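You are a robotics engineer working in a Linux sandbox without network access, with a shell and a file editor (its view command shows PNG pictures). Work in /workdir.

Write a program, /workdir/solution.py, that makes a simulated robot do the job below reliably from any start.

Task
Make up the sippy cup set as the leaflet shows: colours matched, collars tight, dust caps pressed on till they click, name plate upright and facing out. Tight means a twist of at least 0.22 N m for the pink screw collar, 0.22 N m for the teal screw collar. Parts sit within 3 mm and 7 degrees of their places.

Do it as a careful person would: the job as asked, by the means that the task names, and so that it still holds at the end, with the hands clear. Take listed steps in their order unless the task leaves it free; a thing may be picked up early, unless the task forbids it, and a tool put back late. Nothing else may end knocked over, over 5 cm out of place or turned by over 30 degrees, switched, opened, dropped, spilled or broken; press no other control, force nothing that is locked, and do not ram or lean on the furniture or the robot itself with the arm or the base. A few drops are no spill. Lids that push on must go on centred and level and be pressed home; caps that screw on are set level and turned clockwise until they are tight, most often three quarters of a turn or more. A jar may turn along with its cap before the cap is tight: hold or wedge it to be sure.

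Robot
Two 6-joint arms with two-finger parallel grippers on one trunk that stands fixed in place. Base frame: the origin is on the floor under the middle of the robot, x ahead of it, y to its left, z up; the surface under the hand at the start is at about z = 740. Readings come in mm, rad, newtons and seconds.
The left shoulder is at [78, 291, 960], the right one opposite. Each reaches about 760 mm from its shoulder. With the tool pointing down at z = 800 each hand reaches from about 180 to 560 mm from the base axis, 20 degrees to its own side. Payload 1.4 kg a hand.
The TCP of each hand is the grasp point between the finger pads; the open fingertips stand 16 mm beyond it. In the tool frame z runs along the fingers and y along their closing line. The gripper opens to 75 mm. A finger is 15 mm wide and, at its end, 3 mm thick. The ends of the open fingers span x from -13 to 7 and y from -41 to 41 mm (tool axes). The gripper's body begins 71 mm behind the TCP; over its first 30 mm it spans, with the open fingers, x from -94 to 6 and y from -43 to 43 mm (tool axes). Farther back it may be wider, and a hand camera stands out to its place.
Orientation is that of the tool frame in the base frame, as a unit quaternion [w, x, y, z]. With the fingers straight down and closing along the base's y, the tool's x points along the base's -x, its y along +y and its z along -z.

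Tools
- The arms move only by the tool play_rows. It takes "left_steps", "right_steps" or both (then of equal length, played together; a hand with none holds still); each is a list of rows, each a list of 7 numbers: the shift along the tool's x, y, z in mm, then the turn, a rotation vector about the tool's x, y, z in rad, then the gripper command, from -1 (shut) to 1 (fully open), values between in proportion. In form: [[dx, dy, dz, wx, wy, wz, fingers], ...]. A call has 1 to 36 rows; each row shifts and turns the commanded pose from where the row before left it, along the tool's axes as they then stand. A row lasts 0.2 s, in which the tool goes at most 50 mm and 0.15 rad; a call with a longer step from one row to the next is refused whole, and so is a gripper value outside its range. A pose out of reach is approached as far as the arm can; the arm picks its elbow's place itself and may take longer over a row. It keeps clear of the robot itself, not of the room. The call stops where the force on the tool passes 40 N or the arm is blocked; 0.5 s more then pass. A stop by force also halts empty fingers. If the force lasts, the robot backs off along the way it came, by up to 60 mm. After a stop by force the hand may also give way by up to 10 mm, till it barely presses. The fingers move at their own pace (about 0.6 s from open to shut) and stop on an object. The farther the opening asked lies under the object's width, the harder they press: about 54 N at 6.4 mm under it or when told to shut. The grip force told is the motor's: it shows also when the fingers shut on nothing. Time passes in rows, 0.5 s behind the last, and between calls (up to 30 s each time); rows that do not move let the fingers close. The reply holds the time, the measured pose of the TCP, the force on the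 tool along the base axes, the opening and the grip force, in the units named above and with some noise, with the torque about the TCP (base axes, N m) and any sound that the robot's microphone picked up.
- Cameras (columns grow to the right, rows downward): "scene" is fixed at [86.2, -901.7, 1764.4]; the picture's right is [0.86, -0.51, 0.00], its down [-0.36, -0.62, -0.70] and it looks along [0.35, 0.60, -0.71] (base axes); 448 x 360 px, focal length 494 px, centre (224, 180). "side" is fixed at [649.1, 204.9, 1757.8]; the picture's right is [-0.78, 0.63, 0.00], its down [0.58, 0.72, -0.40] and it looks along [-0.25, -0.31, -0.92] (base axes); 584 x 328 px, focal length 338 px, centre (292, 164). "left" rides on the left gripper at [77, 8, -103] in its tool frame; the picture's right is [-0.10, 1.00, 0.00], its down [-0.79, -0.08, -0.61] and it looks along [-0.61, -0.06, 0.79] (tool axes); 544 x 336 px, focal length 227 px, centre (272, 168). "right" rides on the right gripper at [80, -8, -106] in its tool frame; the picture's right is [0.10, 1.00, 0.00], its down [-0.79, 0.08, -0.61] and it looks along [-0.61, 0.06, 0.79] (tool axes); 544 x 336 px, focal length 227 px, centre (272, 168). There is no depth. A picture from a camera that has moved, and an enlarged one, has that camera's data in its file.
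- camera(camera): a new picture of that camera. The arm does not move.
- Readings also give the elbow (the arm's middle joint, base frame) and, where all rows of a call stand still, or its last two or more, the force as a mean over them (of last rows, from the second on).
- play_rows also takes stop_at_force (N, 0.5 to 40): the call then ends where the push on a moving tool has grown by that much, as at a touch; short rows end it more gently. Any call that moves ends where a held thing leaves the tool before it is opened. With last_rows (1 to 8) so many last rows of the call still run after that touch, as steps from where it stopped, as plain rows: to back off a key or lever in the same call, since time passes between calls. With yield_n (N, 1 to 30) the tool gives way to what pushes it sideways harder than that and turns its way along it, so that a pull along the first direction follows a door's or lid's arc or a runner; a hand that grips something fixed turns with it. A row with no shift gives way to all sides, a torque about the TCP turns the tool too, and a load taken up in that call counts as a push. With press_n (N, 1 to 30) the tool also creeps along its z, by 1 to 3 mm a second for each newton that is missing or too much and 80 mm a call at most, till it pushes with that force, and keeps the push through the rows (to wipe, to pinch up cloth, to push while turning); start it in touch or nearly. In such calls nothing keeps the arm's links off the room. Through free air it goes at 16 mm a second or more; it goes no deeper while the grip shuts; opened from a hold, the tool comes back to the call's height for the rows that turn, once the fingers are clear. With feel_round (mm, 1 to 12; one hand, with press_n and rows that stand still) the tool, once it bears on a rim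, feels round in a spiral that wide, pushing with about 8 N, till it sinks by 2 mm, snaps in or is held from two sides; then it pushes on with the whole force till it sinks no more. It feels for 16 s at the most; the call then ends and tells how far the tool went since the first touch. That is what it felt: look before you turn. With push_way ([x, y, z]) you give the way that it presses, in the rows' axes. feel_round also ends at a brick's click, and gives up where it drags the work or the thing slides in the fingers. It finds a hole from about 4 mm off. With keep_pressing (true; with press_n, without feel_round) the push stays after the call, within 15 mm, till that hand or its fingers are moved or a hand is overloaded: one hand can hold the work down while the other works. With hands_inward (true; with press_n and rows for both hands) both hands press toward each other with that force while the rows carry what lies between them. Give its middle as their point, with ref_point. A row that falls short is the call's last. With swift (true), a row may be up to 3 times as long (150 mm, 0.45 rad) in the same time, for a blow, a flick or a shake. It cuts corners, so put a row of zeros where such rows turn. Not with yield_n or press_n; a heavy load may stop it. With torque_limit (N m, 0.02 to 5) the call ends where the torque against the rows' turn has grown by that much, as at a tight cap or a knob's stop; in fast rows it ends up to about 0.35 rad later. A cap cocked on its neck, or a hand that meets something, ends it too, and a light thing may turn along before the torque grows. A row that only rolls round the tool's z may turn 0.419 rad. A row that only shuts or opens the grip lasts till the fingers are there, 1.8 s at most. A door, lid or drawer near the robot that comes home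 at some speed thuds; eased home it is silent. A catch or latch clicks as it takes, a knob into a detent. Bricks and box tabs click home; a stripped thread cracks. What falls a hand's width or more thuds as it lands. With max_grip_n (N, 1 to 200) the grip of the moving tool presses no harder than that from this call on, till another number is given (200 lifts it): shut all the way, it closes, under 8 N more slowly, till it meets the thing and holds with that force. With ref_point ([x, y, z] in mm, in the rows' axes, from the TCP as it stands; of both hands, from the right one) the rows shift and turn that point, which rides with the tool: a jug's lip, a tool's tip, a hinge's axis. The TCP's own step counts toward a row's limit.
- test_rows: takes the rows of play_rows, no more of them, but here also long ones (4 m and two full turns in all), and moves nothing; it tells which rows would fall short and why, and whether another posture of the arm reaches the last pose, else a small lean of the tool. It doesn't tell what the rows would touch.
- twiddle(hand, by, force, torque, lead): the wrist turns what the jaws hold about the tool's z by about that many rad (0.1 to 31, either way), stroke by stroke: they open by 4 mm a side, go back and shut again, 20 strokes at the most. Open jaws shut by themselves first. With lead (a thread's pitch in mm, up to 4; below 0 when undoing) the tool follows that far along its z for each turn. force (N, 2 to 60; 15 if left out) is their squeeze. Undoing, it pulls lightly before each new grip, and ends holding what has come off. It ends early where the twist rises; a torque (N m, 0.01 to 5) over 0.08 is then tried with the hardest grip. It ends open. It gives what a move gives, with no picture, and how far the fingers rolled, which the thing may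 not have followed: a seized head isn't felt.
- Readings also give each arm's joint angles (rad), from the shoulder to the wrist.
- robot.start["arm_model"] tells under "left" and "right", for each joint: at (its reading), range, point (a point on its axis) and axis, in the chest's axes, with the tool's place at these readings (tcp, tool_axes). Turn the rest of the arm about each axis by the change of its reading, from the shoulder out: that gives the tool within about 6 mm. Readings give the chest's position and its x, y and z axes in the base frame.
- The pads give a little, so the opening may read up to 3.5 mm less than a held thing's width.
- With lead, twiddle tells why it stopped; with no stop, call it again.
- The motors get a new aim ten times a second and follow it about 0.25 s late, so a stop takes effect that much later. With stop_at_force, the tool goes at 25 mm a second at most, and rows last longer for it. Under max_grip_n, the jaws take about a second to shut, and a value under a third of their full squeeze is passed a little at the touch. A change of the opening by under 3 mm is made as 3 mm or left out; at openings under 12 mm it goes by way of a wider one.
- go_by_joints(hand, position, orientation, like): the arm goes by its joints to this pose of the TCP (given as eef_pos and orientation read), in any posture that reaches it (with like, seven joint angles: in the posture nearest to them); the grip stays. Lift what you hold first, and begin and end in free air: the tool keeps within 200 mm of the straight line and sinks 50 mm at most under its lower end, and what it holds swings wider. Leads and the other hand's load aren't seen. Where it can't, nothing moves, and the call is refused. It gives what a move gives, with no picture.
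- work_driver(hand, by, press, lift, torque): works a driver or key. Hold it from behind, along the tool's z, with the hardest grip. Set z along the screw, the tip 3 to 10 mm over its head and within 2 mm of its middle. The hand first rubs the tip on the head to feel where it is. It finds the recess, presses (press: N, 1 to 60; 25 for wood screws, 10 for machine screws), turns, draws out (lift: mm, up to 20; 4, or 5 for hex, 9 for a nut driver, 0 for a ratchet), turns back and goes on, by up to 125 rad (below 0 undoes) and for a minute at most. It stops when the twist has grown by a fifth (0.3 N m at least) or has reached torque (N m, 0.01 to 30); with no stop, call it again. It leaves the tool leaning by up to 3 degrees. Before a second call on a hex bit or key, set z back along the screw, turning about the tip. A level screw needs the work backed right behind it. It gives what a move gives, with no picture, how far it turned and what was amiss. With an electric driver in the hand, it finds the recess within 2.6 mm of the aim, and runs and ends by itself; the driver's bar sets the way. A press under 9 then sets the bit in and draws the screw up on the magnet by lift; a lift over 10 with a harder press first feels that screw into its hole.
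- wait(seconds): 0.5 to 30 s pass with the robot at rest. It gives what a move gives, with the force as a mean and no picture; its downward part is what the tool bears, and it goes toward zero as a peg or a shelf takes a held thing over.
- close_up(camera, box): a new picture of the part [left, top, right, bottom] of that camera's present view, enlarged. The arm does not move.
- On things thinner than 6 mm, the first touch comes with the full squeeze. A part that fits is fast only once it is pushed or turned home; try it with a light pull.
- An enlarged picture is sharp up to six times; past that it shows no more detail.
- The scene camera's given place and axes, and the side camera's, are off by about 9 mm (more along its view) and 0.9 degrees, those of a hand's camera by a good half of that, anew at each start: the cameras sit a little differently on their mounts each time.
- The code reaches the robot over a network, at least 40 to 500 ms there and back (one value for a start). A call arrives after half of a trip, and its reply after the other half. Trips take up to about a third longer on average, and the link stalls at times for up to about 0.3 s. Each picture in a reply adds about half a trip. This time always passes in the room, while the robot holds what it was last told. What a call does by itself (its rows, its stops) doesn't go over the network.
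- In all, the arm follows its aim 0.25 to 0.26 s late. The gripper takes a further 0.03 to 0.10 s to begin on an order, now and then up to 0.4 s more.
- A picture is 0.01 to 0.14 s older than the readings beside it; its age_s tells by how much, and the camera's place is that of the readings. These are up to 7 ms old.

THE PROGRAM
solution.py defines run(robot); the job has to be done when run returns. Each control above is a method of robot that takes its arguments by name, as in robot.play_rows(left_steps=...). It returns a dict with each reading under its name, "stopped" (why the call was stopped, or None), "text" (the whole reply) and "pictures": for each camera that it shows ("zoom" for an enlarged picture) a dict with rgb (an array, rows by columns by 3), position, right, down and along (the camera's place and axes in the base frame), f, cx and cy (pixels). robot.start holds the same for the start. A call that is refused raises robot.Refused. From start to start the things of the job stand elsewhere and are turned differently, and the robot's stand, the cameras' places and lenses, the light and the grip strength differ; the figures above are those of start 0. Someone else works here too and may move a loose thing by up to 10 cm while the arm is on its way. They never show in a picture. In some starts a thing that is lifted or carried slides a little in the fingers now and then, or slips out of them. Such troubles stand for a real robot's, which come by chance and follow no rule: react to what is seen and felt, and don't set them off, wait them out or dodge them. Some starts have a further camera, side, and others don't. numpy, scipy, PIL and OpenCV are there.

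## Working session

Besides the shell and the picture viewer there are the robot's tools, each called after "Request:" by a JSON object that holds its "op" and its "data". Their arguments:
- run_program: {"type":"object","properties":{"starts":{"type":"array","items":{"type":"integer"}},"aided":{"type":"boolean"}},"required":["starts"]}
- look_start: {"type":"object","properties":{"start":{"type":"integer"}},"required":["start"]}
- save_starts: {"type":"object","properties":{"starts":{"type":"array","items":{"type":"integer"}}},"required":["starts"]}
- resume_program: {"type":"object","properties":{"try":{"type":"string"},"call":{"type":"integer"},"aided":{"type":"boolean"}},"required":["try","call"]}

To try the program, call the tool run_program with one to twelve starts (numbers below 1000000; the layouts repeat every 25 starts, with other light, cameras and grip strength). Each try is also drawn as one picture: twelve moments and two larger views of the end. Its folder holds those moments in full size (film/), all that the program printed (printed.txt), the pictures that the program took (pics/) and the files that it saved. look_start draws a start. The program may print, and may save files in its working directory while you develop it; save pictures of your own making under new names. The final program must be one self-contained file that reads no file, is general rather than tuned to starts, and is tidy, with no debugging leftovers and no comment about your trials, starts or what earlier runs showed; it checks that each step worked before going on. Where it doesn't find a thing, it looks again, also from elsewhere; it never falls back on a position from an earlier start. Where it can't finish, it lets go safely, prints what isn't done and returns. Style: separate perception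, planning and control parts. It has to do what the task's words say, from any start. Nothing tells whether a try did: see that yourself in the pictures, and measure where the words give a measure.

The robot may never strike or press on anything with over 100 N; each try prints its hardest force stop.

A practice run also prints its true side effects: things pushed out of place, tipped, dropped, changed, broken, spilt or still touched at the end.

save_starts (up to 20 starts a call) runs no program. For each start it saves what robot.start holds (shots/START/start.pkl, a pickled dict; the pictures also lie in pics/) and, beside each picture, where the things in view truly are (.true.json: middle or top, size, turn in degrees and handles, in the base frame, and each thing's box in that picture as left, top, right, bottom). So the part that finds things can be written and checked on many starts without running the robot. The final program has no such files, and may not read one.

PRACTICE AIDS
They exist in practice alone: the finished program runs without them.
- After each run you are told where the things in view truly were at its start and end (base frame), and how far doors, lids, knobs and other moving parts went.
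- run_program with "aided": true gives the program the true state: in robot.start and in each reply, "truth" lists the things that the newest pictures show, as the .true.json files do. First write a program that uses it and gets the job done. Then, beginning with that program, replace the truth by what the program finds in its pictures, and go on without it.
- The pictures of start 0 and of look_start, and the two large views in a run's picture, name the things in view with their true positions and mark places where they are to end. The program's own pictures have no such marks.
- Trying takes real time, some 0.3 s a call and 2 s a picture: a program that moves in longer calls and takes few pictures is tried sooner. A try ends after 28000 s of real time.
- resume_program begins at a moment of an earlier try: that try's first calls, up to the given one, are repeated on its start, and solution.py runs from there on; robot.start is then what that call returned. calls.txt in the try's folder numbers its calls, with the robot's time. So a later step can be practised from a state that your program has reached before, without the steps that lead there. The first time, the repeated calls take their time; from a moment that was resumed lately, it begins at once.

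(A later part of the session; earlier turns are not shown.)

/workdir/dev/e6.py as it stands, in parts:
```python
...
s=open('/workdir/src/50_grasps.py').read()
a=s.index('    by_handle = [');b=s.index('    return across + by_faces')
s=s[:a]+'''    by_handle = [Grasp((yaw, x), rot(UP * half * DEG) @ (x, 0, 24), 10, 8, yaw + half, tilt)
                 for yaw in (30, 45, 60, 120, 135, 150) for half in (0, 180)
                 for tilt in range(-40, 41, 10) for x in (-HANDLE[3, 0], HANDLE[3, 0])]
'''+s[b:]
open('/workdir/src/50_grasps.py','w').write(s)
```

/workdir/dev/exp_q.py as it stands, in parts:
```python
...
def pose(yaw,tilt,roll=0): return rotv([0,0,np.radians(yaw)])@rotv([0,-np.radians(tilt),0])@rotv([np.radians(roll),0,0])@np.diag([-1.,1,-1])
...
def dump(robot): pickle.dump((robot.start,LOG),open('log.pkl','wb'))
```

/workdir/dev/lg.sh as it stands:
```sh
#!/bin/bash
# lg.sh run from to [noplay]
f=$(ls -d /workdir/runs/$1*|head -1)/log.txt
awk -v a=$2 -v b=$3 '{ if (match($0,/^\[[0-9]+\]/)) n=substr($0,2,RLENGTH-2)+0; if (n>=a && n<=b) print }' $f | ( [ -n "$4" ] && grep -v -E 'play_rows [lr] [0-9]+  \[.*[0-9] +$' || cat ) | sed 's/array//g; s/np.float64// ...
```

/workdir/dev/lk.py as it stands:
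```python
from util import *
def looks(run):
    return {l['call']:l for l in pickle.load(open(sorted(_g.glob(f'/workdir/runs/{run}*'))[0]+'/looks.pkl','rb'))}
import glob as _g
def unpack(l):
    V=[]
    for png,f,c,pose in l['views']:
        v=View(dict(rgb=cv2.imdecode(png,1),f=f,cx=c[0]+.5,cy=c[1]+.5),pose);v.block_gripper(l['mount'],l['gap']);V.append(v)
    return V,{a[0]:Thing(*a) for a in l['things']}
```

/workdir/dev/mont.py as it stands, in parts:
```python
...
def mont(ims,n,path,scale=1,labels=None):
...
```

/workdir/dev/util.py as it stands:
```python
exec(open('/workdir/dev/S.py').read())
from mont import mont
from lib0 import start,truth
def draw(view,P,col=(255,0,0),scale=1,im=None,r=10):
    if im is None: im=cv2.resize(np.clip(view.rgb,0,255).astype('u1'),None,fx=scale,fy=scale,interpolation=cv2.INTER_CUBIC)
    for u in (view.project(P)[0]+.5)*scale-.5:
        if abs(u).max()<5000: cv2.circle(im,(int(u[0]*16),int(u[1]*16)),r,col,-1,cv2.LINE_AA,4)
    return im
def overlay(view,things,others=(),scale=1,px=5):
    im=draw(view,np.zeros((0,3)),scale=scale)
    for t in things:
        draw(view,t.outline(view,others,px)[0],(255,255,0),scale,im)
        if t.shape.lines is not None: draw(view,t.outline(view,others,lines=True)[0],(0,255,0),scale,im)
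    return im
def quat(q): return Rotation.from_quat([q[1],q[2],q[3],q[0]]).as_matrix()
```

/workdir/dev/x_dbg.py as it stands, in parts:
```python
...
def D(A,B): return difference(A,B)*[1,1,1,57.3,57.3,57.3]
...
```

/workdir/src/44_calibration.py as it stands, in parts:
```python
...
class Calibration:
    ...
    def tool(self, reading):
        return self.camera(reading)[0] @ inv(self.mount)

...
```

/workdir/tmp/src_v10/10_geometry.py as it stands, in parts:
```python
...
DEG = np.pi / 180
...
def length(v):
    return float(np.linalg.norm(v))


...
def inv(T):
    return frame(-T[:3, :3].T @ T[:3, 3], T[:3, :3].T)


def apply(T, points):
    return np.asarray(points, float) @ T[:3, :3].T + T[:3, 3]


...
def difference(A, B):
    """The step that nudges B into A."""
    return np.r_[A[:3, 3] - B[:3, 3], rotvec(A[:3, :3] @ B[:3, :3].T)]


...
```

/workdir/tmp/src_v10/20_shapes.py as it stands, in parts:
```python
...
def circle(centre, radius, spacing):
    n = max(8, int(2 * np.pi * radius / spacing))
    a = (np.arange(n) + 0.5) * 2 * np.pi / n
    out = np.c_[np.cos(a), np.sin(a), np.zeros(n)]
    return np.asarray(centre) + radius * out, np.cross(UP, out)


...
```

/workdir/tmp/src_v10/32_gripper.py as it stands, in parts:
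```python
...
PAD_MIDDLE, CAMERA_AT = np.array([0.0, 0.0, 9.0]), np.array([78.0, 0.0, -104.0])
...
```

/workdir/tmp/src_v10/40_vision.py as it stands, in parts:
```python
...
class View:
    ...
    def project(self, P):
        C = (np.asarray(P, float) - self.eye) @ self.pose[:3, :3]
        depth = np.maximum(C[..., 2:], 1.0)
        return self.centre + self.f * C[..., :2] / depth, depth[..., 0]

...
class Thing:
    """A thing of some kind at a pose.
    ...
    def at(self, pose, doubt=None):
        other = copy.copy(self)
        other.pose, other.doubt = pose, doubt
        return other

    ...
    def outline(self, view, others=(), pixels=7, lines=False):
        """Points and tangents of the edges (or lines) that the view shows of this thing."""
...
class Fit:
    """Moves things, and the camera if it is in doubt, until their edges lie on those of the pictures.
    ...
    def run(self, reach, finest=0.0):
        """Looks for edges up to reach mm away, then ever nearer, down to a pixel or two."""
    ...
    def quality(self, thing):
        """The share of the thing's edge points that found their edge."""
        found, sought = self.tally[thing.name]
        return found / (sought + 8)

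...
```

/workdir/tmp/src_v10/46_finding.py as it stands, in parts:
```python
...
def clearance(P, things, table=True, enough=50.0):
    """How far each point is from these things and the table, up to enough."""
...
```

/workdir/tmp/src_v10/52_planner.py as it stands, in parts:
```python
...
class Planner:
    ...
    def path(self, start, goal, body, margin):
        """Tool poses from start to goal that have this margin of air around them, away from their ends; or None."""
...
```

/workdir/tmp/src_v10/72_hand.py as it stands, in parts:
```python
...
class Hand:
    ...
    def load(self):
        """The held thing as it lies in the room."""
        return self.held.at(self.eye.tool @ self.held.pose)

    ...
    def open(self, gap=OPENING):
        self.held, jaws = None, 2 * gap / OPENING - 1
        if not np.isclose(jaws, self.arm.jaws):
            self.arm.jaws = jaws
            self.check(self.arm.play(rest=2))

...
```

```bash
cd /workdir && W=170 dev/lg.sh 037_start201 1029 1075 noplay | cut -c1-170 | head -40; echo ======; W=170 dev/lg.sh 037_start205 1012 1137 noplay | cut -c1-170 | head -70
```

```text
[1029] > set_down 'board' [413  -333.1 749 ]
[1029] > travel 'right' [412.9 -336.7 820.2]
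[1031] > line_up 24 1.5
[1033] look r dtool [0 -0.2 0.4] | held 0.46 [0.2 -0.7 -0.1 0.6 -0 0.1]
[1039] look r dtool [-0.3 0.4 -0.3] | held 0.42 [0.9 -1 0 1.3 -0.1 -0.6]
[1039] > lower 17.5  'miss' [-1  0.6 -5.3 -0.2 1.5 -0 ]
[1041] > line_up 17.5 1.2
[1043] look r dtool [0.2 -0.2 0.3] | held 0.4 [0.1 -0.2 -0.2 0.2 -0 0 ]
[1050] look r dtool [0.2 -0.5 -0.2] | held 0.36 [0.4 -1.2 0.2 1.6 -0.2 -0.4]
[1055] look r dtool [0.4 -0.3 0.2] | held 0.43 [-0.1 4.3 5.7 -4.4 6.3 0.5]
[1058] look r dtool [0.2 0.8 -0.2] | held 0.48 [-0 -0.1 0.5 0.1 -0.3 -0 ]
[1058] > peck 
[1061] look r dtool [-0.4 -0.1 0.4] | held 0.4 [1.2 -0.5 0.1 0.5 -0.1 0.1]
[1063] > lower 6.0 7 'miss' [0.1 -1.6 -2.7 -2  0.4 -0.6]
[1066] look r dtool [-0.2 -0.4 -0.3] | held 0.33 [0.4 0.4 0 -0.4 -0 -0.3]
[1066] sits plate True [-0.1 1 0.3 0.9 -0.3 1 ]
[1066] > withdraw right
[1070] look r dtool [0.6 1 -0.5] | plate 0.54 [0.3 0.1 0 -0 0 0.4] [413.3 -332.9 749 ]
[1070] > withdraw -
[1070] FAILED plate clock 1403.0
[1070] STEP plate 
[1070] > survey 
[1070] > travel 'right' [225.2 -419.5 1000 ]
[1071] > travel 'left' [316  252.7 982.9]
[1074] > travel 'left' [324.3 431.8 982.1]
======
[1012] look r dtool [0.1 -0.6 0.7] | pink ring 0.47 [-2.1 0.4 -0.3 0.1 -0.6 2.3] [544.2 -99 848.9] | stand 0.43 [0.4 0.5 0.2]
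[1012] DONE square_ring pink clock 1331.4
[1012] STEP plate 
[1012] > approach 'right' 'plate' 0 180 20 0 0 [412  -241.7 749 ] 0
[1013] > travel 'right' [412.1 -262.2 843.4]
[1016] look r dtool [-0.5 -1.1 0.6] | plate 0.69 [-0.3 0.1 0 -0 1.2 0.1] [411.7 -241.6 749 ]
[1020] look r dtool [0.5 -1.8 0.6] | plate 0.58 [0 0.1 0 0 0.1 0 ] [411.7 -241.5 749 ]
[1023] r 3 {'max_grip_n': 48} [416.2 -236.8 791.8] F [-4.6 -0.8 1.1] M [-0.01 -0.04 0.0] gap 2.0 57.3 
[1026] look r dtool [-0.3 0.1 -0.4] | held 0.46 [1.1 -1.1 0.1 1 0 -0.4]
[1026] > set_down 'stand' [497.9 -167.2 761.6]
[1026] > travel 'right' [498  -169.8 833.1]
[1028] > line_up 24 1.5
[1030] look r dtool [0.5 -0.9 0.5] | stand 0.7 [0.1 -0.1 -0 0 -0 0.2] [537.9 -166.7 749.4] | held 0.43 [0.8 -0.7 0.3 1 -0 -0.5]
[1035] look r dtool [0.2 -0.1 0.2] | stand 0.72 [0.1 0 -0 0 -0 -0 ] [538 -166.6 749.4] | held 0.4 [0.4 -0.2 0 0.3 0 -0.4]
[1035] > lower 17.5  'miss' [-1.3 0.7 -6.3 0.4 0.2 -0.1]
[1037] > line_up 17.5 1.2
[1039] look r dtool [-0.6 0.9 -0.5] | stand 0.48 [0.1 -0.2 0 0 0 -0 ] [538.1 -166.8 749.4] | held 0.47 [-2.6 2.1 -0 -2.6 0 0.9]
[1044] look r dtool [-0.6 0 0.4] | stand 0.71 [0 -0.2 -0 -0 -0 -0 ] [538.1 -167 749.4] | held 0.48 [0 0 -0.1 -0.1 0.1 -0 ]
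[1044] > peck 
[1047] look r dtool [-0 0 0.1] | stand 0.73 [0 0.1 -0 -0 -0 0 ] [538.1 -166.9 749.4] | held 0.46 [-0.2 -0 0.1 -0.1 0 0.3]
[1049] > lower 6.0 7 'miss' [0.3 -2.5 -3.7 -2.2 -0.1 -0.3]
[1052] look r dtool [0.2 -0.8 0.2] | stand 0.69 [-0 -0 -0 -0 -0 0.] [538.1 -166.9 749.4] | held 0.43 [-4.6 1 9.2 -0.1 -0.6 0.1]
[1052] sits plate False [-1.3 8.4 0 1.7 0.2 0.3]
[1053] > line_up 17.5 1.2
[1055] look r dtool [0.6 -0.3 -0.7] | stand 0.69 [-0 0.2 -0 -0 -0 -0 ] [538.1 -166.7 749.4] | held 0.53 [0.4 -0.5 0 0.6 0.1 -0.1]
[1060] look r dtool [-0.4 0.5 0.1] | stand 0.72 [-0 -0.5 -0 -0 -0 -0 ] [538 -167.2 749.4] | held 0.54 [0.4 -0 -0 0 0.1 -0.1]
[1069] look r dtool [0.5 -1 -0 ] | stand 0.6 [-0 0.4 -0 0 -0 0.1] [538 -166.8 749.4] | held 0.48 [-0.1 -0.6 -0.2 0.4 0.1 0.5]
[1069] > peck 
[1072] look r dtool [-0.3 1.5 0.3] | stand 0.65 [0.1 -0.4 -0 0 -0 -0.1] [538.1 -167.1 749.4] | held 0.53 [-0 0.6 -0 -0.5 -0 -0.3]
[1074] > lower 6.0 10 'miss' [-1.2 0.9 -5.3 -1.7 0.3 -0.7]
[1078] look r dtool [-0.1 -0.3 -0.2] | stand 0.68 [-0.1 -0.4 0 -0 0 -0 ] [538.1 -167.6 749.4] | held 0.43 [0 0.1 -0.2 -0.1 0 -0.1]
[1078] sits plate True [1.1 -1.4 0.6 0.1 0.2 -0 ]
[1078] > withdraw right
[1081] > inspect plate
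[1081] > travel 'right' [467.5 -176.7 851.7]
[1085] look r dtool [-3.2 -1.6 1.4] | plate 0.74 [1.4 -9.8 14.1 0 -0.9 -0.1] [499.6 -178.2 775.6] | stand 0.53 [-0.8 0.4 -0.4]
[1085] sits plate False [2.2 -10.4 14.1 0 -0.9 0.4]
[1085] sits plate False [2.2 -10.4 14.1 0 -0.9 0.4]
[1085] > approach 'right' 'plate' 0 180 15 0 0 [499.6 -178.2 775.6] 1
[1086] > travel 'right' [498.8 -193.8 871.6]
[1089] look r dtool [-1.4 1.5 0.1] | plate 0.54 [-0.3 0.1 -0 -0 0.4 0 ] [499.3 -178.1 775.6] | stand 0.53 [-0.1 -0.5 0.5]
[1092] look r dtool [-0.5 -1.1 -0.4] | plate 0.57 [-0.2 0.1 -0 -0 0.5 0.3] [499.1 -178 775.6] | stand 0.52 [-0.1 0.5 0.1]
[1096] r 3 {'max_grip_n': 48} [504.9 -173.9 820.4] F [-0.1 0 0.5] M [0.03 -0.01 0.01] gap 2.0 57.1 
[1099] look r dtool [0.4 0.4 0.1] | held 0.57 [-0 0.1 0.9 -0.3 -0.3 -0.3]
[1099] > set_down 'stand' [497.2 -168.1 761.6]
[1099] > travel 'right' [497.4 -170.6 833.7]
[1100] > line_up 24 1.5
[1102] look r dtool [0.7 -0.3 -0.2] | stand 0.57 [0.6 0.8 -0 0 -0 -0 ] [537.7 -166.4 749.4] | held 0.52 [0.6 -0.1 -0.1 0.2 0.2 -0.1]
[1105] look r dtool [-0.2 -0 0.3] | stand 0.61 [0 -0.1 -0 0 -0 -0.1] [537.7 -166.5 749.4] | held 0.49 [-0.2 0.1 0.2 -0.1 0 0.1]
[1105] > lower 17.5  'miss' [0.4 -0.5 -6.3 -0  -0.5 0 ]
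[1107] > line_up 17.5 1.2
[1109] look r dtool [0.4 0.5 0.2] | stand 0.66 [0.2 -0.1 -0 0 -0 -0 ] [537.9 -166.6 749.4] | held 0.51 [-0.4 0.1 0.3 0 -0.1 0.1]
[1115] look r dtool [-0.6 0.7 0.4] | stand 0.62 [0.2 -0.4 -0 0 -0 0 ] [538.1 -167 749.4] | held 0.45 [-0.3 -0.1 0.2 0 -0.1 0.1]
[1118] look r dtool [-0.1 0.6 -0.1] | stand 0.71 [-0 -0.3 -0 0 -0 -0.1] [538 -167.3 749.4] | held 0.52 [-0.1 0.1 0.2 -0.1 -0.1 -0 ]
[1121] look r dtool [0.1 0.1 0.1] | stand 0.7 [0 0.1 -0 0 -0 0 ] [538 -167.2 749.4] | held 0.51 [-0.1 -0 0.2 0 -0 0.2]
[1121] > peck 
[1124] look r dtool [-0.5 -0.4 -0.5] | stand 0.57 [0.1 0.4 -0 0 -0 0.1] [538.1 -166.8 749.4] | held 0.49 [-0.1 -0.3 0.3 0.3 -0 0.2]
[1126] > lower 6.0 7 'miss' [0.5 -1.8 -4.4 -2.2 -0.1 -0.3]
[1130] look r dtool [0.2 1.9 0.6] | stand 0.68 [-0 -0.6 0 0 0 -0.1] [538.1 -167.4 749.4] | held 0.4 [-0.2 0.4 -0 -0.4 0 -0.1]
[1130] sits plate True [-0.5 1.8 1 1 0.7 0.3]
[1130] > withdraw right
[1133] > inspect plate
[1133] > travel 'right' [467.5 -176.4 851.7]
[1137] look r dtool [0 0.3 0.5] | plate 0.74 [-0.8 -0 -0 0.1 -2 0.2] [497.4 -168.2 761.5] | stand 0.53 [-0.8 0.1 -0.2]
[1137] sits plate True [0.1 -0.3 -0 0.1 -2 0.5]
[1137] DONE plate clock 1459.0
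[1137] STEP cap_on teal
[1137] > approach 'right' 'teal cap' 3 28 0 0 [380.8 -136.4 749 ] 0
```

```bash
cd /workdir && cat src/47_tracking.py && cat > dev/t_v11.py <<'E'
from util import *
d='/workdir/runs/'+sys.argv[1];ims=[cv2.imread(f'{d}/dbg/{int(c):04d}.jpg')[:,:,::-1] for c in sys.argv[2:]]
mont(ims,3,'/workdir/tmp/a.png',1,sys.argv[2:])
E
dev/py t_v11.py 037_start205 1026 1047 1052 1055 1078 1085; W=170 dev/lg.sh 037_start205 1044 1055 | cut -c1-170
```

```text
# ======================================================================
# Perception: following a thing whose pose is roughly known.
# ======================================================================

def compass(count):
    return circle((0, 0, 0), 1.0, 2 * np.pi / (count + 0.5))[0]


# Steps that a thing may have made unseen: pushed aside, spun round, swung in the fingers.
PUSHED = [np.r_[way * mm, 0, 0, 0] for way in compass(8) for mm in (9, 18)]
PUSHED += [np.r_[0, 0, 0, UP * degrees * DEG] for degrees in (-8, 8)]
SPUN = [np.r_[0, 0, 0, UP * degrees * DEG] for degrees in range(-90, 90, 10)]
SWUNG = [np.r_[0, 0, mm, 0, degrees * DEG, 0] for mm in (0, 7) for degrees in (0, -12, 12, -25, 25, -40, 40)]
SWUNG += [np.r_[0, 0, 0, degrees * DEG, 0, 0] for degrees in (-12, 12)]


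def askew(thing):
    """The steps by which a part may be caught askew on its seat. The plate can only be so in its own plane."""
    if thing.kind == "plate":
        along, across = level_frame(0, 0, 0, heading(thing.pose))[:3, :2].T
        return [np.r_[along * mm + UP * lift, across * degrees * DEG]
                for mm in (-8, 0, 8) for lift, degrees in ((0, 0), (7, -9), (7, 9), (14, 0))]
    perches = [(4, 12), (9, 25), (18, 12)] + [(17, 27), (26, 35)] * (thing.kind == "ring")
    steps = [np.r_[0, 0, mm, way * degrees * DEG] for way in compass(8) for mm, degrees in perches]
    steps += [np.r_[0, 0, mm, 0, 0, 0] for mm in (0, 8, 16, 24)] + PUSHED[:-2:4]
    about_rim = lever(thing.middle - thing.pose[:3, 3]) if thing.kind == "ring" else np.eye(6)
    return [about_rim @ step for step in steps]


def searched(thing, steps, doubt, views, others):
    """Fits a thing that may have made any of these steps. Gives the best fit's quality and the thing."""
    starts = [thing.at(thing.after(step)) for step in steps]
    rough = sorted((best_step(start, draws(doubt, 400), views, others, 2.5) for start in starts), key=lambda r: -r[0])
    return max((settled(thing.at(pose), doubt, views, others) for _, pose in rough[:4]), key=lambda r: r[0])


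def spun(ring, views, others):
    """The pose of a ring that may have spun on its cup: that in which most of its edges are found and fewest missed."""
    def score(yaw):
        outlines = [(view, *ring.at(ring.pose @ level_frame(0, 0, 0, yaw)).outline(view, others)) for view in views]
        return sum(edge_scores(view, P, T, P[None], 2.0 * (view.f / 230) ** 0.5)[0] - len(P) / 2
                   for view, P, T in outlines if len(P)) - abs(yaw)

    return ring.pose @ level_frame(0, 0, 0, max(np.radians(np.arange(-90, 90, 3)), key=score))


def clearly_better(quality, than):
    return quality > max(1.15 * than + 0.02, BELIEVABLE)


def track_held(held, view, mount, others):
    """The quality of a held thing's fit and its pose in the tool frame."""
    tool = view.pose @ inv(mount)
    others = [other.at(inv(tool) @ other.pose) for other in others]
    view, trial = copy.copy(view), held.at(held.pose, held.doubt)
    view.pose, trial.pivot = mount, apply(inv(held.pose), PAD_MIDDLE)
    quality = Fit([view], [trial], others).run(2.5).quality(trial)
    # The plate is seen edge on, so that many far poses fit it about as well as the true one.
    if held.kind != "plate" or quality < 0.35:
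        far_quality, far = searched(trial, SWUNG, spread((4, 1, 4), (3, 6, 3)), [view], others)
        if clearly_better(far_quality, quality):
            return far_quality, far.pose
    return quality, trial.pose


def track(thing, steps, views, ground, others, camera_doubt):
    """Fits a thing near its known pose or after one of these steps, and the camera to it and the things of the ground.

    Gives the fit's quality and what doubt is left about the camera.
    """
    offset = lever(thing.middle - views[0].eye)
    doubt = thing.doubt + offset @ camera_doubt @ offset.T
    trial, expected = thing.at(thing.pose, doubt), thing.hub
    trial.pose = best_step(trial, draws(doubt, 600), views[:1], others, 1.5)[1]
    quality = Fit(views[:1], [trial], others).run(2.5).quality(trial)
    if steps and quality < PLAIN_FIT:
        free = np.linalg.pinv(steps, 1e-5) @ steps
        far_quality, far = searched(thing, steps, doubt + free @ spread(2.5, 5) @ free, views[:1], others)
        if clearly_better(far_quality, quality):
            quality, trial, expected = far_quality, far, nudged(expected, free @ difference(far.hub, expected))
    if quality < 0.7 * BELIEVABLE:
        return quality, camera_doubt
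    trial.doubt = thing.doubt
    fit = Fit(views, [trial, *ground], [trial, *others], 4 * camera_doubt, priors={trial.name: expected}).run(1.5)
    thing.pose = trial.pose
    return quality, fit.doubt()


def has_strayed(thing, view, others):
    """Whether a view plainly shows that a thing is no longer where it was."""
    if length(thing.middle - view.eye) > 400 or len(thing.outline(view, others)[0]) < 25:
        return False
    trial = thing.at(thing.pose, spread(2, 2))
    return Fit([view], [trial], others).run(4).quality(trial) < 0.9 * BELIEVABLE


def sits(thing, pose):
    """Whether a thing is at a pose, as nearly as a look can tell. The plate's slot holds it lengthwise."""
    miss = apply(inv(pose), thing.pose[:3, 3]) * (0.4 if thing.kind == "plate" else 1, 1, 1)
    return length(miss) < 3.5 and angle_between(thing.pose[:3, 2], pose[:3, 2]) < 9 * DEG
[1044] look r dtool [-0.6 0 0.4] | stand 0.71 [0 -0.2 -0 -0 -0 -0 ] [538.1 -167 749.4] | held 0.48 [0 0 -0.1 -0.1 0.1 -0 ]
[1044] > peck 
[1045] r 13 [503.9 -166.9 817.1] F [-0.4 1 1.5] M [-0.1 0.06 -0.05] gap 2.0 57.2 
[1047] look r dtool [-0 0 0.1] | stand 0.73 [0 0.1 -0 -0 -0 0 ] [538.1 -166.9 749.4] | held 0.46 [-0.2 -0 0.1 -0.1 0 0.3]
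[1048] r 5 [502.9 -172.5 815.3] F [6.6 2.5 -1.3] M [-0.06 0.08 0.0] gap 2.0 57.2 
[1049] r 4 [503.3 -167.6 814 ] F [-9.7 -2.6 1.1] M [0.11 -0.04 0.08] gap 2.0 57.0 
[1049] > lower 6.0 7 'miss' [0.3 -2.5 -3.7 -2.2 -0.1 -0.3]
[1050] r 3 [503.3 -165.6 811.9] F [-7.9 -2.6 1.5] M [0.07 -0.01 0.06] gap 2.0 56.4 
[1052] look r dtool [0.2 -0.8 0.2] | stand 0.69 [-0 -0 -0 -0 -0 0.] [538.1 -166.9 749.4] | held 0.43 [-4.6 1 9.2 -0.1 -0.6 0.1]
[1052] sits plate False [-1.3 8.4 0 1.7 0.2 0.3]
[1053] r 3 [503.4 -165.6 826.7] F [3.9 0.4 -1.1] M [0.1 -0.03 0.02] gap 2.0 57.2 
[1053] > line_up 17.5 1.2
[1055] look r dtool [0.6 -0.3 -0.7] | stand 0.69 [-0 0.2 -0 -0 -0 -0 ] [538.1 -166.7 749.4] | held 0.53 [0.4 -0.5 0 0.6 0.1 -0.1]
```

View /workdir/tmp/a.png

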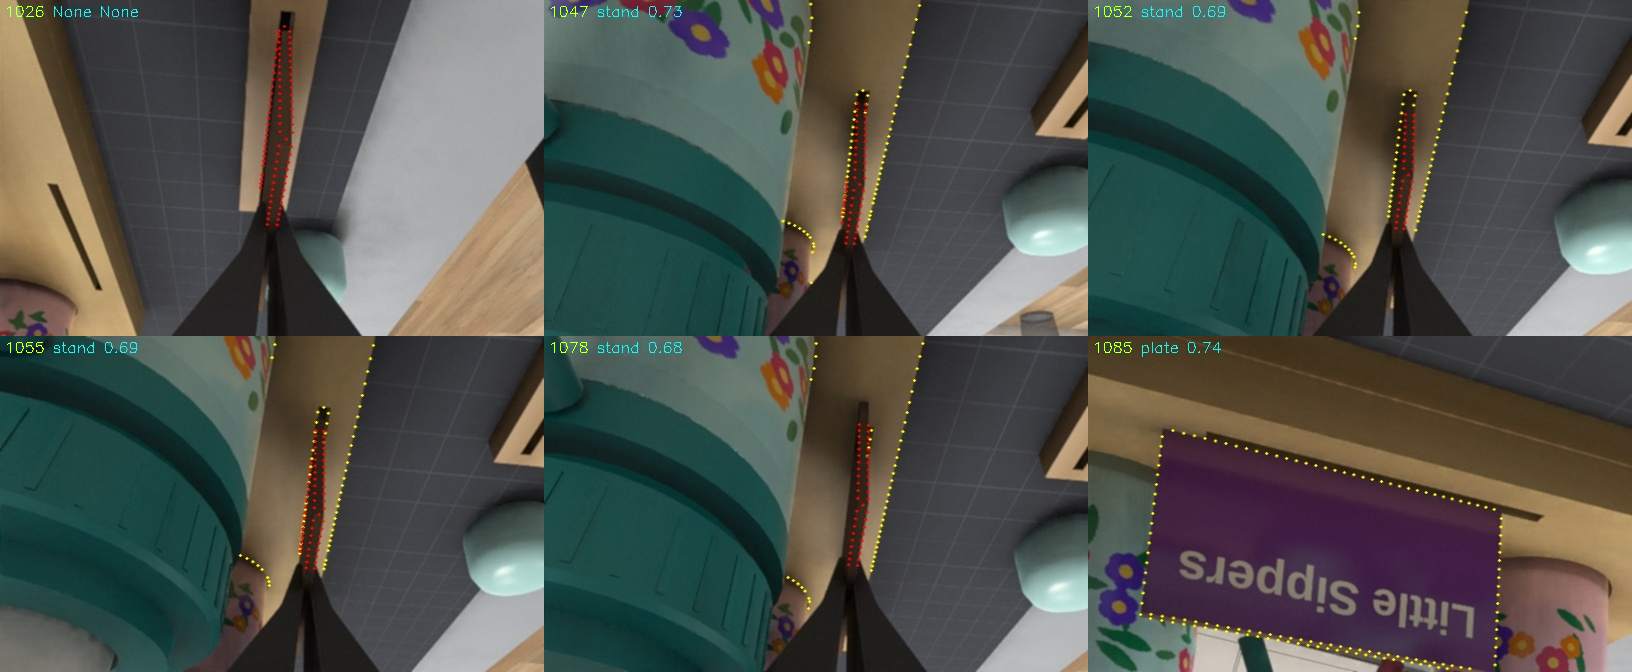

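```bash
cd /workdir && cat src/30_models.py | sed -n 1,62p; cat > dev/t_v12.py <<'E'
from lk import *
import glob as G
for d in sorted(G.glob('/workdir/runs/0[23]*')):
    if d.split('/')[-1][:3] not in ('026','027','030','037') or not os.path.exists(d+'/looks.pkl'): continue
    for l in pickle.load(open(d+'/looks.pkl','rb')):
        h=l['held']
        if not h or h[1]!='plate': continue
        a,b=h[4],h[2];p=apply(inv(a),PAD_MIDDLE);s=apply(b,p)-PAD_MIDDLE;D=difference(b,a)
        if length(s)>2.5 or abs(D[4])>4*DEG:
            V,T=unpack(l);tool=V[0].pose@inv(l['mount']);cl=[clearance(Thing('p','plate',tool@x).skin,T.values()).min() for x in(a,b)]
            others=[o.at(inv(tool)@o.pose) for o in T.values()];v=copy.copy(V[0]);v.pose=l['mount'];Q=[]
            for x in(a,b):
                t=Thing('plate','plate',x,h[5]);t.pivot=apply(inv(x),PAD_MIDDLE);Q.append(Fit([v],[t],others).run(2.5).quality(t))
            print(d.split('/')[-1],l['call'],'slide',s.round(1),'turn',(D[3:]/DEG).round(0),'q %.2f->%.2f'%tuple(Q),'clear %.1f->%.1f'%tuple(cl),'foot z %.0f'%(tool@a)[2,3],flush=True)
E
time dev/py t_v12.py
```

```text
# ======================================================================
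# The things of the job, each in its own frame with z up from its foot.
# ======================================================================

TABLE_Z = 740.0
BOARD_SIZE = (740.0, 220.0, 9.0)
BOARD_Z = TABLE_Z + BOARD_SIZE[2]
GRID = 20.0
HOLDER_AT, HOLDER_SIZE = np.array([270.0, -70.0, 0.0]), np.array([106.0, 22.0, 14.0])
STAND_SIZE = (250.0, 105.0, 26.0)
WELLS = {"pink": (-68.0, 7.0), "teal": (68.0, 7.0)}
WELL_RADIUS, WELL_FLOOR = 29.5, 12.0
SLOT_Y, SLOT_HALF, SLOT_FLOOR = -40.0, (45.5, 1.9), 12.0
SLOT_DEPTH = STAND_SIZE[2] - SLOT_FLOOR
PLATE_SIZE = (90.0, 3.0, 46.0)
CUP_SHOULDER = 86.0
RING_ON_BLOCK = 49.0
# What each part goes on, and how high its foot then sits over the foot of that.
SEATS = {"ring": ("cup", 86.5), "spout": ("cup", 104.3), "collar": ("cup", 105.5), "cap": ("collar", 16.0)}
COLLAR_DOWN, THREAD_PITCH = 100.0, 3.7
CAP_HEIGHT = 34.0
ROUND = ("cup", "spout", "collar", "cap")


def cuboid(size, foot=(0, 0, 0)):
    return Box(foot + np.multiply(size, (-0.5, -0.5, 0)), foot + np.multiply(size, (0.5, 0.5, 1)))


def stand_marks(spacing):
    top = STAND_SIZE[2]
    x, y = SLOT_HALF
    wells = [circle((wx, wy, top), WELL_RADIUS, spacing) for wx, wy in WELLS.values()]
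    sides = [stroke((-x, SLOT_Y + s * y, top), (x, SLOT_Y + s * y, top), spacing) for s in (-1, 1)]
    ends = [stroke((s * x, SLOT_Y - y, top), (s * x, SLOT_Y + y, top), spacing) for s in (-1, 1)]
    return joined(wells + sides + ends)


def grid_lines():
    """The middle of every side of the board's squares."""
    x, y = (int(s / 2 / GRID) * GRID for s in BOARD_SIZE[:2])
    return joined([stroke((-x, v, 0), (x, v, 0), GRID) for v in np.arange(-y, y + 1, GRID)]
                  + [stroke((v, -y, 0), (v, y, 0), GRID) for v in np.arange(-x, x + 1, GRID)])


# The foot of a ring is the underside of its rim, so that its handles hang below that.
HANDLE = np.array([(27, 0, 4), (41, 0, 4), (48.5, 0, 0.5), (52.5, 0, -9), (52.5, 0, -23), (44, 0, -43.5)])

SHAPES = {
    "board": Shape(cuboid(BOARD_SIZE, (0, 0, -BOARD_SIZE[2])), cuboid(HOLDER_SIZE, HOLDER_AT), lines=grid_lines()),
    "stand": Shape(cuboid(STAND_SIZE), marks=[stand_marks]),
    "block": Shape(Lathe([(0, 0), (27, 0), (27, 49), (21, 49), (21, 54), (0, 54)])),
    "cup": Shape(Lathe([(0, 0), (27, 0), (29, 3), (29, 84.8), (28, 86), (22.2, 86), (22.2, 110), (19.5, 110),
                        (19.5, 80), (0, 80)])),
    "ring": Shape(Lathe([(23.6, 0), (29, 0), (29, 8), (23.6, 8)]), Tube(HANDLE, 4), Tube(HANDLE * [-1, 1, 1], 4)),
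    "spout": Shape(Lathe([(0, 0), (17.5, 0), (17.5, 5.7), (22.2, 5.7), (22.2, 8.7), (11.5, 8.7), (11.5, 23.4),
                          (5.6, 34.4), (5.1, 35.7), (0, 35.7)])),
    "collar": Shape(Lathe([(23, 0), (28, 0), (28, 15), (27, 16), (20.4, 16), (20.4, 21), (12.6, 21), (12.6, 13),
                           (23, 13)])),
    "cap": Shape(Lathe([(22, 0), (24, 0), (23.9, 23.3), (22.3, 27.6), (19.5, 30.4), (10, 33.4), (0, 34), (0, 32),
                        (19, 28), (22, 23)])),
    "plate": Shape(cuboid(PLATE_SIZE)),
}
037_start201 1011 slide [2.3 0.1 1.5] turn [ -4. -13.  -0.] q 0.26->0.53 clear 3.1->-7.4 foot z 784
037_start201 1025 slide [-5.   0.  -4.4] turn [ 1. 36. -1.] q 0.26->0.34 clear -7.8->-12.2 foot z 768
037_start201 1028 slide [-4.   0.8  4.5] turn [  1. -23.   0.] q 0.33->0.43 clear -12.5->-11.5 foot z 786
037_start201 1055 slide [-4.   1.4  7.3] turn [-4.  6.  0.] q 0.34->0.48 clear 3.9->4.0 foot z 773
037_start205 1039 slide [-2.6  0.2 -0.1] turn [-3.  0.  1.] q 0.29->0.46 clear 0.9->1.8 foot z 777
037_start205 1052 slide [-4.2  1.   9.1] turn [-0. -1.  0.] q 0.34->0.44 clear -7.4->-12.8 foot z 769
real	0m15.596s
user	0m2.085s
sys	0m3.473s
```

```bash
cd /workdir && cat > dev/t_v13.py <<'E'
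from lk import *
L=looks(sys.argv[1]);ims=[]
for c in sys.argv[2:]:
    l=L[int(c)];V,T=unpack(l);v=V[0];h=l['held'];tool=v.pose@inv(l['mount'])
    raw=np.clip(255*(np.clip(v.rgb,0,255)/255)**.6,0,255).astype('u1');x=int(v.project(apply(tool,PAD_MIDDLE))[0][0]);raw=np.pad(raw,((0,0),(100,100),(0,0)))
    im=raw.copy()
    for pose,col in((h[4],(0,255,0)),(h[2],(255,0,0))):
        for u in v.project(Thing('p','plate',tool@pose).outline(v,[],9)[0])[0]: cv2.circle(im,(int((u[0]+100)*16),int(u[1]*16)),10,col,-1,cv2.LINE_AA,4)
    ims+=[i[:300,x+100-35:x+100+45] for i in(raw,im)]
mont(ims,10,'/workdir/tmp/a.png',2,[c for c in sys.argv[2:] for _ in 'ab'])
E
dev/py t_v13.py 037_start201 980 1005 1011 1019 1025 1028 1033 1050 1055 1058
```

```text
(no output)
```

View /workdir/tmp/a.png

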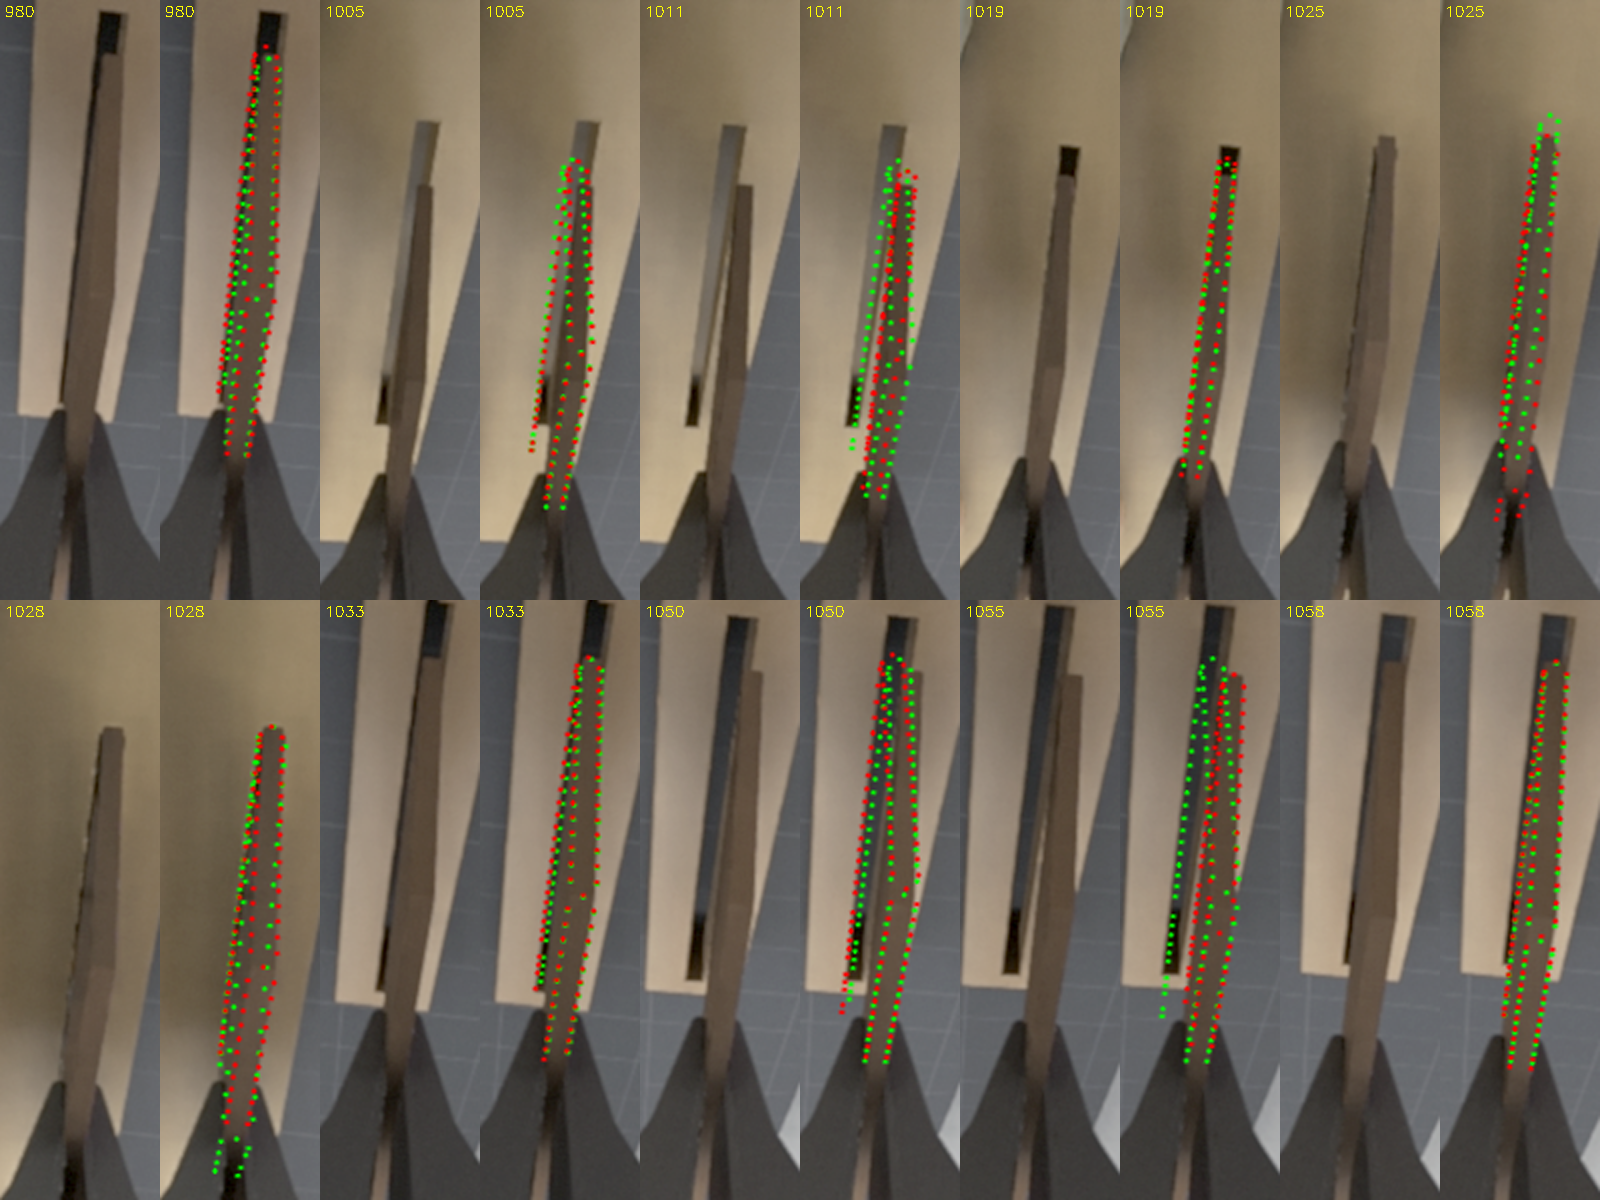

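```bash
cd /workdir && cat > dev/t_v14.py <<'E'
from lk import *
import glob as G
DATA={}
for d in sorted(G.glob('/workdir/runs/0[23]*')):
    if d.split('/')[-1][:3] not in ('026','027','030','037') or not os.path.exists(d+'/looks.pkl'): continue
    L=[l for l in pickle.load(open(d+'/looks.pkl','rb')) if l['held'] and l['held'][1]=='plate']
    if not L: continue
    DATA[d.split('/')[-1]]=L
    def ys(p):
        end=np.sign(apply(inv(p),CAMERA_AT)[0]);return apply(p,np.array([[end*45,0,0],[-end*45,0,0],[0,0,38.]]))[:,1]
    print(d.split('start')[-1],'pick',ys(L[0]['held'][4]).round(1),'near',np.array([ys(l['held'][2])[0] for l in L[:9]]).round(1),'far',np.array([ys(l['held'][2])[1] for l in L[:9]])[[0,2,-1]].round(1),'pad',np.array([ys(l['held'][2])[2] for l in L[:9]])[[0,-1]].round(1))
pickle.dump(DATA,open('/workdir/tmp/plates.pkl','wb'))
E
dev/py t_v14.py | sed 's/  */ /g'; cat src/32_gripper.py
```

```text
138 pick [0.2 0. 0. ] near [0. 0.1 0.2 0. 0. 0.1 0. 0. 0.1] far [-0.1 0.1 -0.3] pad [ 0. -0.1]
140 pick [0.1 0.1 0. ] near [ 0.1 0. 0.1 -0. 0.1 -0. -0. 0.1 0.1] far [ 1.2 -0.3 -0.8] pad [ 0.6 -0.2]
141 pick [-0. -0. -0.] near [ 0.1 -0.1 -0. 0.1 0. -0. -0.1 -0.3 -0.4] far [ 0.3 -0.1 -2. ] pad [ 0.2 -0.8]
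142 pick [ 0.2 -0. 0. ] near [0.8 0.8 0.8 0.8 0.7 0.5 0.7 1. 0.8] far [-0.2 -0.1 -0.5] pad [0.4 0.1]
143 pick [ 0.1 -0.2 -0. ] near [-0.2 -0. 0.1 0. -0.1 -0.1 0. 0. ] far [-0.9 -0. 0.1] pad [-0.2 -0. ]
144 pick [-0. 0.1 0. ] near [-0. 0. 0.1 0. 0. 0.1 0.4] far [0. 0. 0.2] pad [0.1 0.1]
145 pick [-0.1 0.1 0. ] near [0.3 0.3 0.3 0.3 0.4 0.3 0.3 0.4 0.4] far [0.1 0. 0.1] pad [0.2 0.3]
146 pick [ 0. -0.1 -0. ] near [0.2 0.2 0.2 0.3 0.2 0.3 0.5] far [-0.1 -0.7 -0.2] pad [0.1 0.1]
147 pick [0.2 0.1 0. ] near [0.5 0.4 0.5 0.3 0.5 0.5 0.5 0.6 0.6] far [ 0.1 0.1 -0.7] pad [0.4 0.1]
148 pick [ 0. -0.1 -0. ] near [0. 0.2 0.2 0.3 0.3 0.2 0.2 0. 0.4] far [-0.2 -0.2 -0.5] pad [ 0.1 -0. ]
149 pick [-0.3 0. -0. ] near [-0. 0.2 0.1 -0.2 0.2 0.1 0. 0.3 0.3] far [-0. -0. -2.9] pad [ 0. -1.3]
151 pick [ 0.1 -0. 0. ] near [0.5 0.5 0.5 0.6 0.5 0.5 0.6 0.7 0.9] far [0. 0.2 0.2] pad [0.3 0.3]
150 pick [ 0.3 -0.2 -0. ] near [ 0. -0. 0.1 0. -0. -0. 0. 0.3 0.2] far [ 0.1 0.1 -0.1] pad [ 0.1 -0.1]
152 pick [-0.4 -0. -0. ] near [0. 0.1 0.1 0.1 0.1 0.1 0.1 0.2 0.3] far [ 0. 0. -0.2] pad [0.1 0.1]
153 pick [-0.1 -0.2 -0. ] near [-0.5 0.2 0.3 0.3 0.1 0.5] far [-0.2 -0.4 -0.4] pad [ 0.3 -0.1]
154 pick [-0.2 0. -0. ] near [0.1 0.3 0.5 0.5 0.6 0.6] far [0.2 0.1 0.4] pad [0.5 0.5]
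155 pick [-0. 0.2 0. ] near [-0.3 0.1 0.3 0.1 0.1 0.1 0.1 0.2 0.2] far [-0.3 0.1 -0.6] pad [ 0. -0.1]
156 pick [-0.1 0.1 0. ] near [0.4 0.4 0.4 0.5 0.7 0.5 0.6] far [-0.2 0. 0.1] pad [0.2 0.5]
157 pick [-0.1 -0.2 -0. ] near [0.3 0.4 0.4 0.2 0.3 0.3 0.4] far [ 0.1 -0. -0. ] pad [0.3 0.2]
158 pick [-0. 0.1 0. ] near [-0.2 -0.1 0. -0.2 -0. 0. 0.2] far [-0. 0.4 0.5] pad [-0.1 0.1]
159 pick [ 0.1 -0. -0. ] near [0.2 0.4 0.2 0.4 0.4 0.2 0.6] far [-1. -0.4 -0. ] pad [-0.1 0.3]
160 pick [0.1 0. 0. ] near [0.5 0.5 0.4 0.4 0.6 0.4 0.6 0.6] far [-0.1 -0.2 -0.3] pad [0.2 0.1]
161 pick [ 0.2 -0. 0. ] near [ 0.1 -0.1 0.1 0.1 -0. -0.1 -0.1 -0.1 -0. ] far [ 0.1 0.1 -0.4] pad [ 0. -0.2]
164 pick [0.1 0.3 0. ] near [0.3 0.3 0.5 0.3 0.4 0.4 0.5 0.6] far [-0.1 -0.4 0.1] pad [0.2 0.4]
175 pick [ 0. -0.3 -0. ] near [0.4 0.3 0.4 0.5 0.4 0.6 0.6] far [0. 0.1 0.1] pad [0.3 0.4]
176 pick [0.1 0.1 0. ] near [0.2 0.2 0.2 0.2 0.3 0.2 0.3 0.5] far [-0. -0.1 0.1] pad [0.2 0.2]
178 pick [ 0.3 -0.4 -0. ] near [ 0. 0.2 0.1 -0.1 -0.2 -0.4 0.5] far [-0.1 -1.4 -1. ] pad [ 0. -0.3]
179 pick [-0.3 0.1 -0. ] near [-0.7 0.2 0.3 0.3 0.3 0.3 0.3 0.6] far [-0.7 0.1 -0.5] pad [0.2 0.1]
180 pick [-0.2 0.1 -0. ] near [-0.2 -0.6 -1.3 -2. -3.1 0. 0. 0. 0. ] far [-1.4 -3. 0.3] pad [-0.4 0.2]
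181 pick [-0.2 0.3 0. ] near [-0.4 0.1 0.1 0.1 -0. 0.2 -0. 0.7] far [-1. 0.1 0.1] pad [-0.1 -0.1]
183 pick [0.3 0. 0. ] near [-0.1 -0.1 0. -0. 0.1 0.1 0.1 0.1 0.1] far [-0.2 0. 0.1] pad [-0. 0.1]
184 pick [-0.3 0. -0. ] near [-0. -0.1 0. -0.1 -0. -0.1 -0.3 0.4] far [ 0. 0. -0.5] pad [0.1 0. ]
189 pick [-0.1 0.2 0. ] near [0.2 0.3 0.2 0.3 0.2 0.4 0.4] far [-0.1 0. 0.2] pad [0.1 0.3]
190 pick [0.1 0. 0. ] near [0.7 0.8 0.7 0.7 0.6 0.6 0.6 0.8 0.7] far [0.2 0.2 0.1] pad [0.5 0.6]
197 pick [ 0.2 -0.1 0. ] near [ 0. -0. -0.2 -0.2 -0.1 0.1 0.2] far [ 0.2 -0. 0.2] pad [0.1 0. ]
238 pick [ 0.2 -0.1 -0. ] near [-0.1 -0.1 -0. -0.1 0. 0.1] far [-0.2 -0.2 -0.1] pad [-0. -0.1]
200 pick [-0.1 -0.1 -0. ] near [ 0. -0.2 0. -0.1 -0.2 -0.1 -0.1 0.1 0. ] far [0.4 0.1 0. ] pad [0.1 0. ]
201 pick [-0.3 0. -0. ] near [-0.8 -1. -1.2 -2.5 -2.3 -1.2 1.1 1.1 -0.7] far [-1.1 -2. -0.7] pad [ 0.1 -1. ]
202 pick [-0. -0.2 -0. ] near [-0.7 0. 0.1 0.1 0.2 0.1 0.1 -0.1 0.4] far [-1.1 0.1 -0.8] pad [-0.2 -0.3]
203 pick [-0.1 0.1 0. ] near [-0. 0.1 0.2 -0.1 0.1 0.2 1.1 1.5] far [0.1 0.1 1.4] pad [0.1 0.3]
204 pick [-0.1 0.1 0. ] near [-0.7 -0.1 -0.1 -0. -0.2 0.1 0.2] far [-0.8 0.1 0.1] pad [-0.1 0.1]
205 pick [-0.2 -0. -0. ] near [-1.4 -2.2 -2.6 -0.4 -0.5 -0.3 0.8 0.4 0.3] far [-1. -1.6 0.8] pad [-0.3 0.7]
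206 pick [-0.2 -0.1 -0. ] near [0. 0.1 0.1 0.3 0.1 0.2 0.3 0.4] far [-0.2 -0.3 0.2] pad [0. 0.3]
207 pick [0. 0.1 0. ] near [0.3 0.3 0.4 0.2 0.4 0.3] far [ 0.2 -0.1 -0.2] pad [0.2 0. ]
208 pick [ 0. -0.4 -0. ] near [-0.2 -0.1 0.1 0.1 0.2 0.1 0.2 0.3] far [-0.1 0.3 0.5] pad [0. 0.5]
209 pick [0.2 0.2 0. ] near [-0.4 -0.1 -0.2 -0.2 -0.2 -0.1 -0.3 -0.1] far [-0.6 -0.1 -0.4] pad [-0.1 -0.1]
222 pick [-0. -0.2 -0. ] near [-0.2 -0.3 -0.2 -0.3 -0.2 -0. 0. 0.2] far [-0.1 0.1 0.2] pad [-0.1 -0.1]
263 pick [ 0.1 -0.2 -0. ] near [0.5 0.5 0.5 0.6 0.7 0.7 0.7 0.6 0.7] far [-0.2 -0.3 -0.3] pad [0.3 0.2]
# ======================================================================
# The gripper, in the tool frame. A finger's y counts from its inner face.
# ======================================================================

OPENING = 75.0
FINGER_FRONT = 8.0
PAD_MIDDLE, CAMERA_AT = np.array([0.0, 0.0, 9.0]), np.array([78.0, 0.0, -104.0])
FINGER_BACK_EDGE = np.array([(6.7, 1.5, 14.8), (7.15, 6.4, -13.9), (7.6, 23.0, -54.8)])
FINGER_FAR_EDGE = np.array([(-6.4, -0.15, 14.5), (-23.85, 0.15, -5.8), (-55.9, 2.6, -41.5)])
# Cross sections from the tip back: z, x of the far edge, and the thickness at the near and at the far edge.
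FINGER_SECTIONS = np.array([(16, -7, 3, 3), (-6, -24, 6, 4), (-14, -32, 7, 4), (-41, -57, 18, 7),
                            (-52, -94, 24, 10), (-71, -94, 27, 10)], float)


def both_fingers(points, gap):
    side = np.asarray(points, float) + [0, gap / 2, 0]
    return np.stack([side, side * [1, -1, 1]])


def finger_section(z, far, near_thickness, far_thickness):
    return np.array([(7, 0, z), (7, near_thickness, z), (far, far_thickness, z), (far, 0, z)])


class Fingers:
    """The outline that the open fingers show to their camera."""

    lines, middle, radius = None, np.zeros(3), 40.0

    def distance(self, P):
        return np.linalg.norm(P, axis=-1) - self.radius

    def edges(self, eye, spacing):
        tip = both_fingers([(6.1, 0.3, 13.9), (6.1, 2.1, 13.9)], OPENING)
        chains = [*both_fingers(FINGER_BACK_EDGE, OPENING), *both_fingers(FINGER_FAR_EDGE, OPENING), *tip]
        return joined([stroke(a, b, spacing / 2, 0.3) for chain in chains for a, b in zip(chain, chain[1:])])


SHAPES["fingers"] = Fingers()


def gripper_pieces(gap):
    """Corners of convex pieces that together cover the gripper."""
    sections = [finger_section(*s) for s in FINGER_SECTIONS]
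    pieces = [piece for a, b in zip(sections, sections[1:]) for piece in both_fingers(np.vstack([a, b]), gap)]
    return pieces + [np.array(list(itertools.product((-94, 7), (-50, 50), (-58, -75))), float)]


BODY, CAMERA = Box((-94, -43, -165), (6, 43, -68)), Box((62, -24, -124), (98, 24, -90))
# The robot's own front in the base frame: the shelf that the arms stand on, and their feet.
TRUNK = Shape(Box((0, -432, 700), (163, 432, 853)), Box((0, -360, 853), (120, 360, 990)))


@functools.cache
def gripper_skin(gap):
    """Points on the fingers, the body, the wrist and the camera, for collision checks."""
    finger = []
    for z in (16, 12, 8, 3, -3, -10, -18, -27, -36, -45, -55, -68):
        corners = finger_section(*[np.interp(-z, -FINGER_SECTIONS[:, 0], column) for column in FINGER_SECTIONS.T])
        for a, b in ((corners[0], corners[3]), (corners[1], corners[2])):
            finger += list(np.linspace(a, b, int(length(b - a) / (6 if z > 0 else 14)) + 2))
    rod = stroke((10, 0, -115), (62, 0, -115), 14)[0]
    return np.vstack([*both_fingers(finger, gap), BODY.skin(22), CAMERA.skin(18), rod])
```

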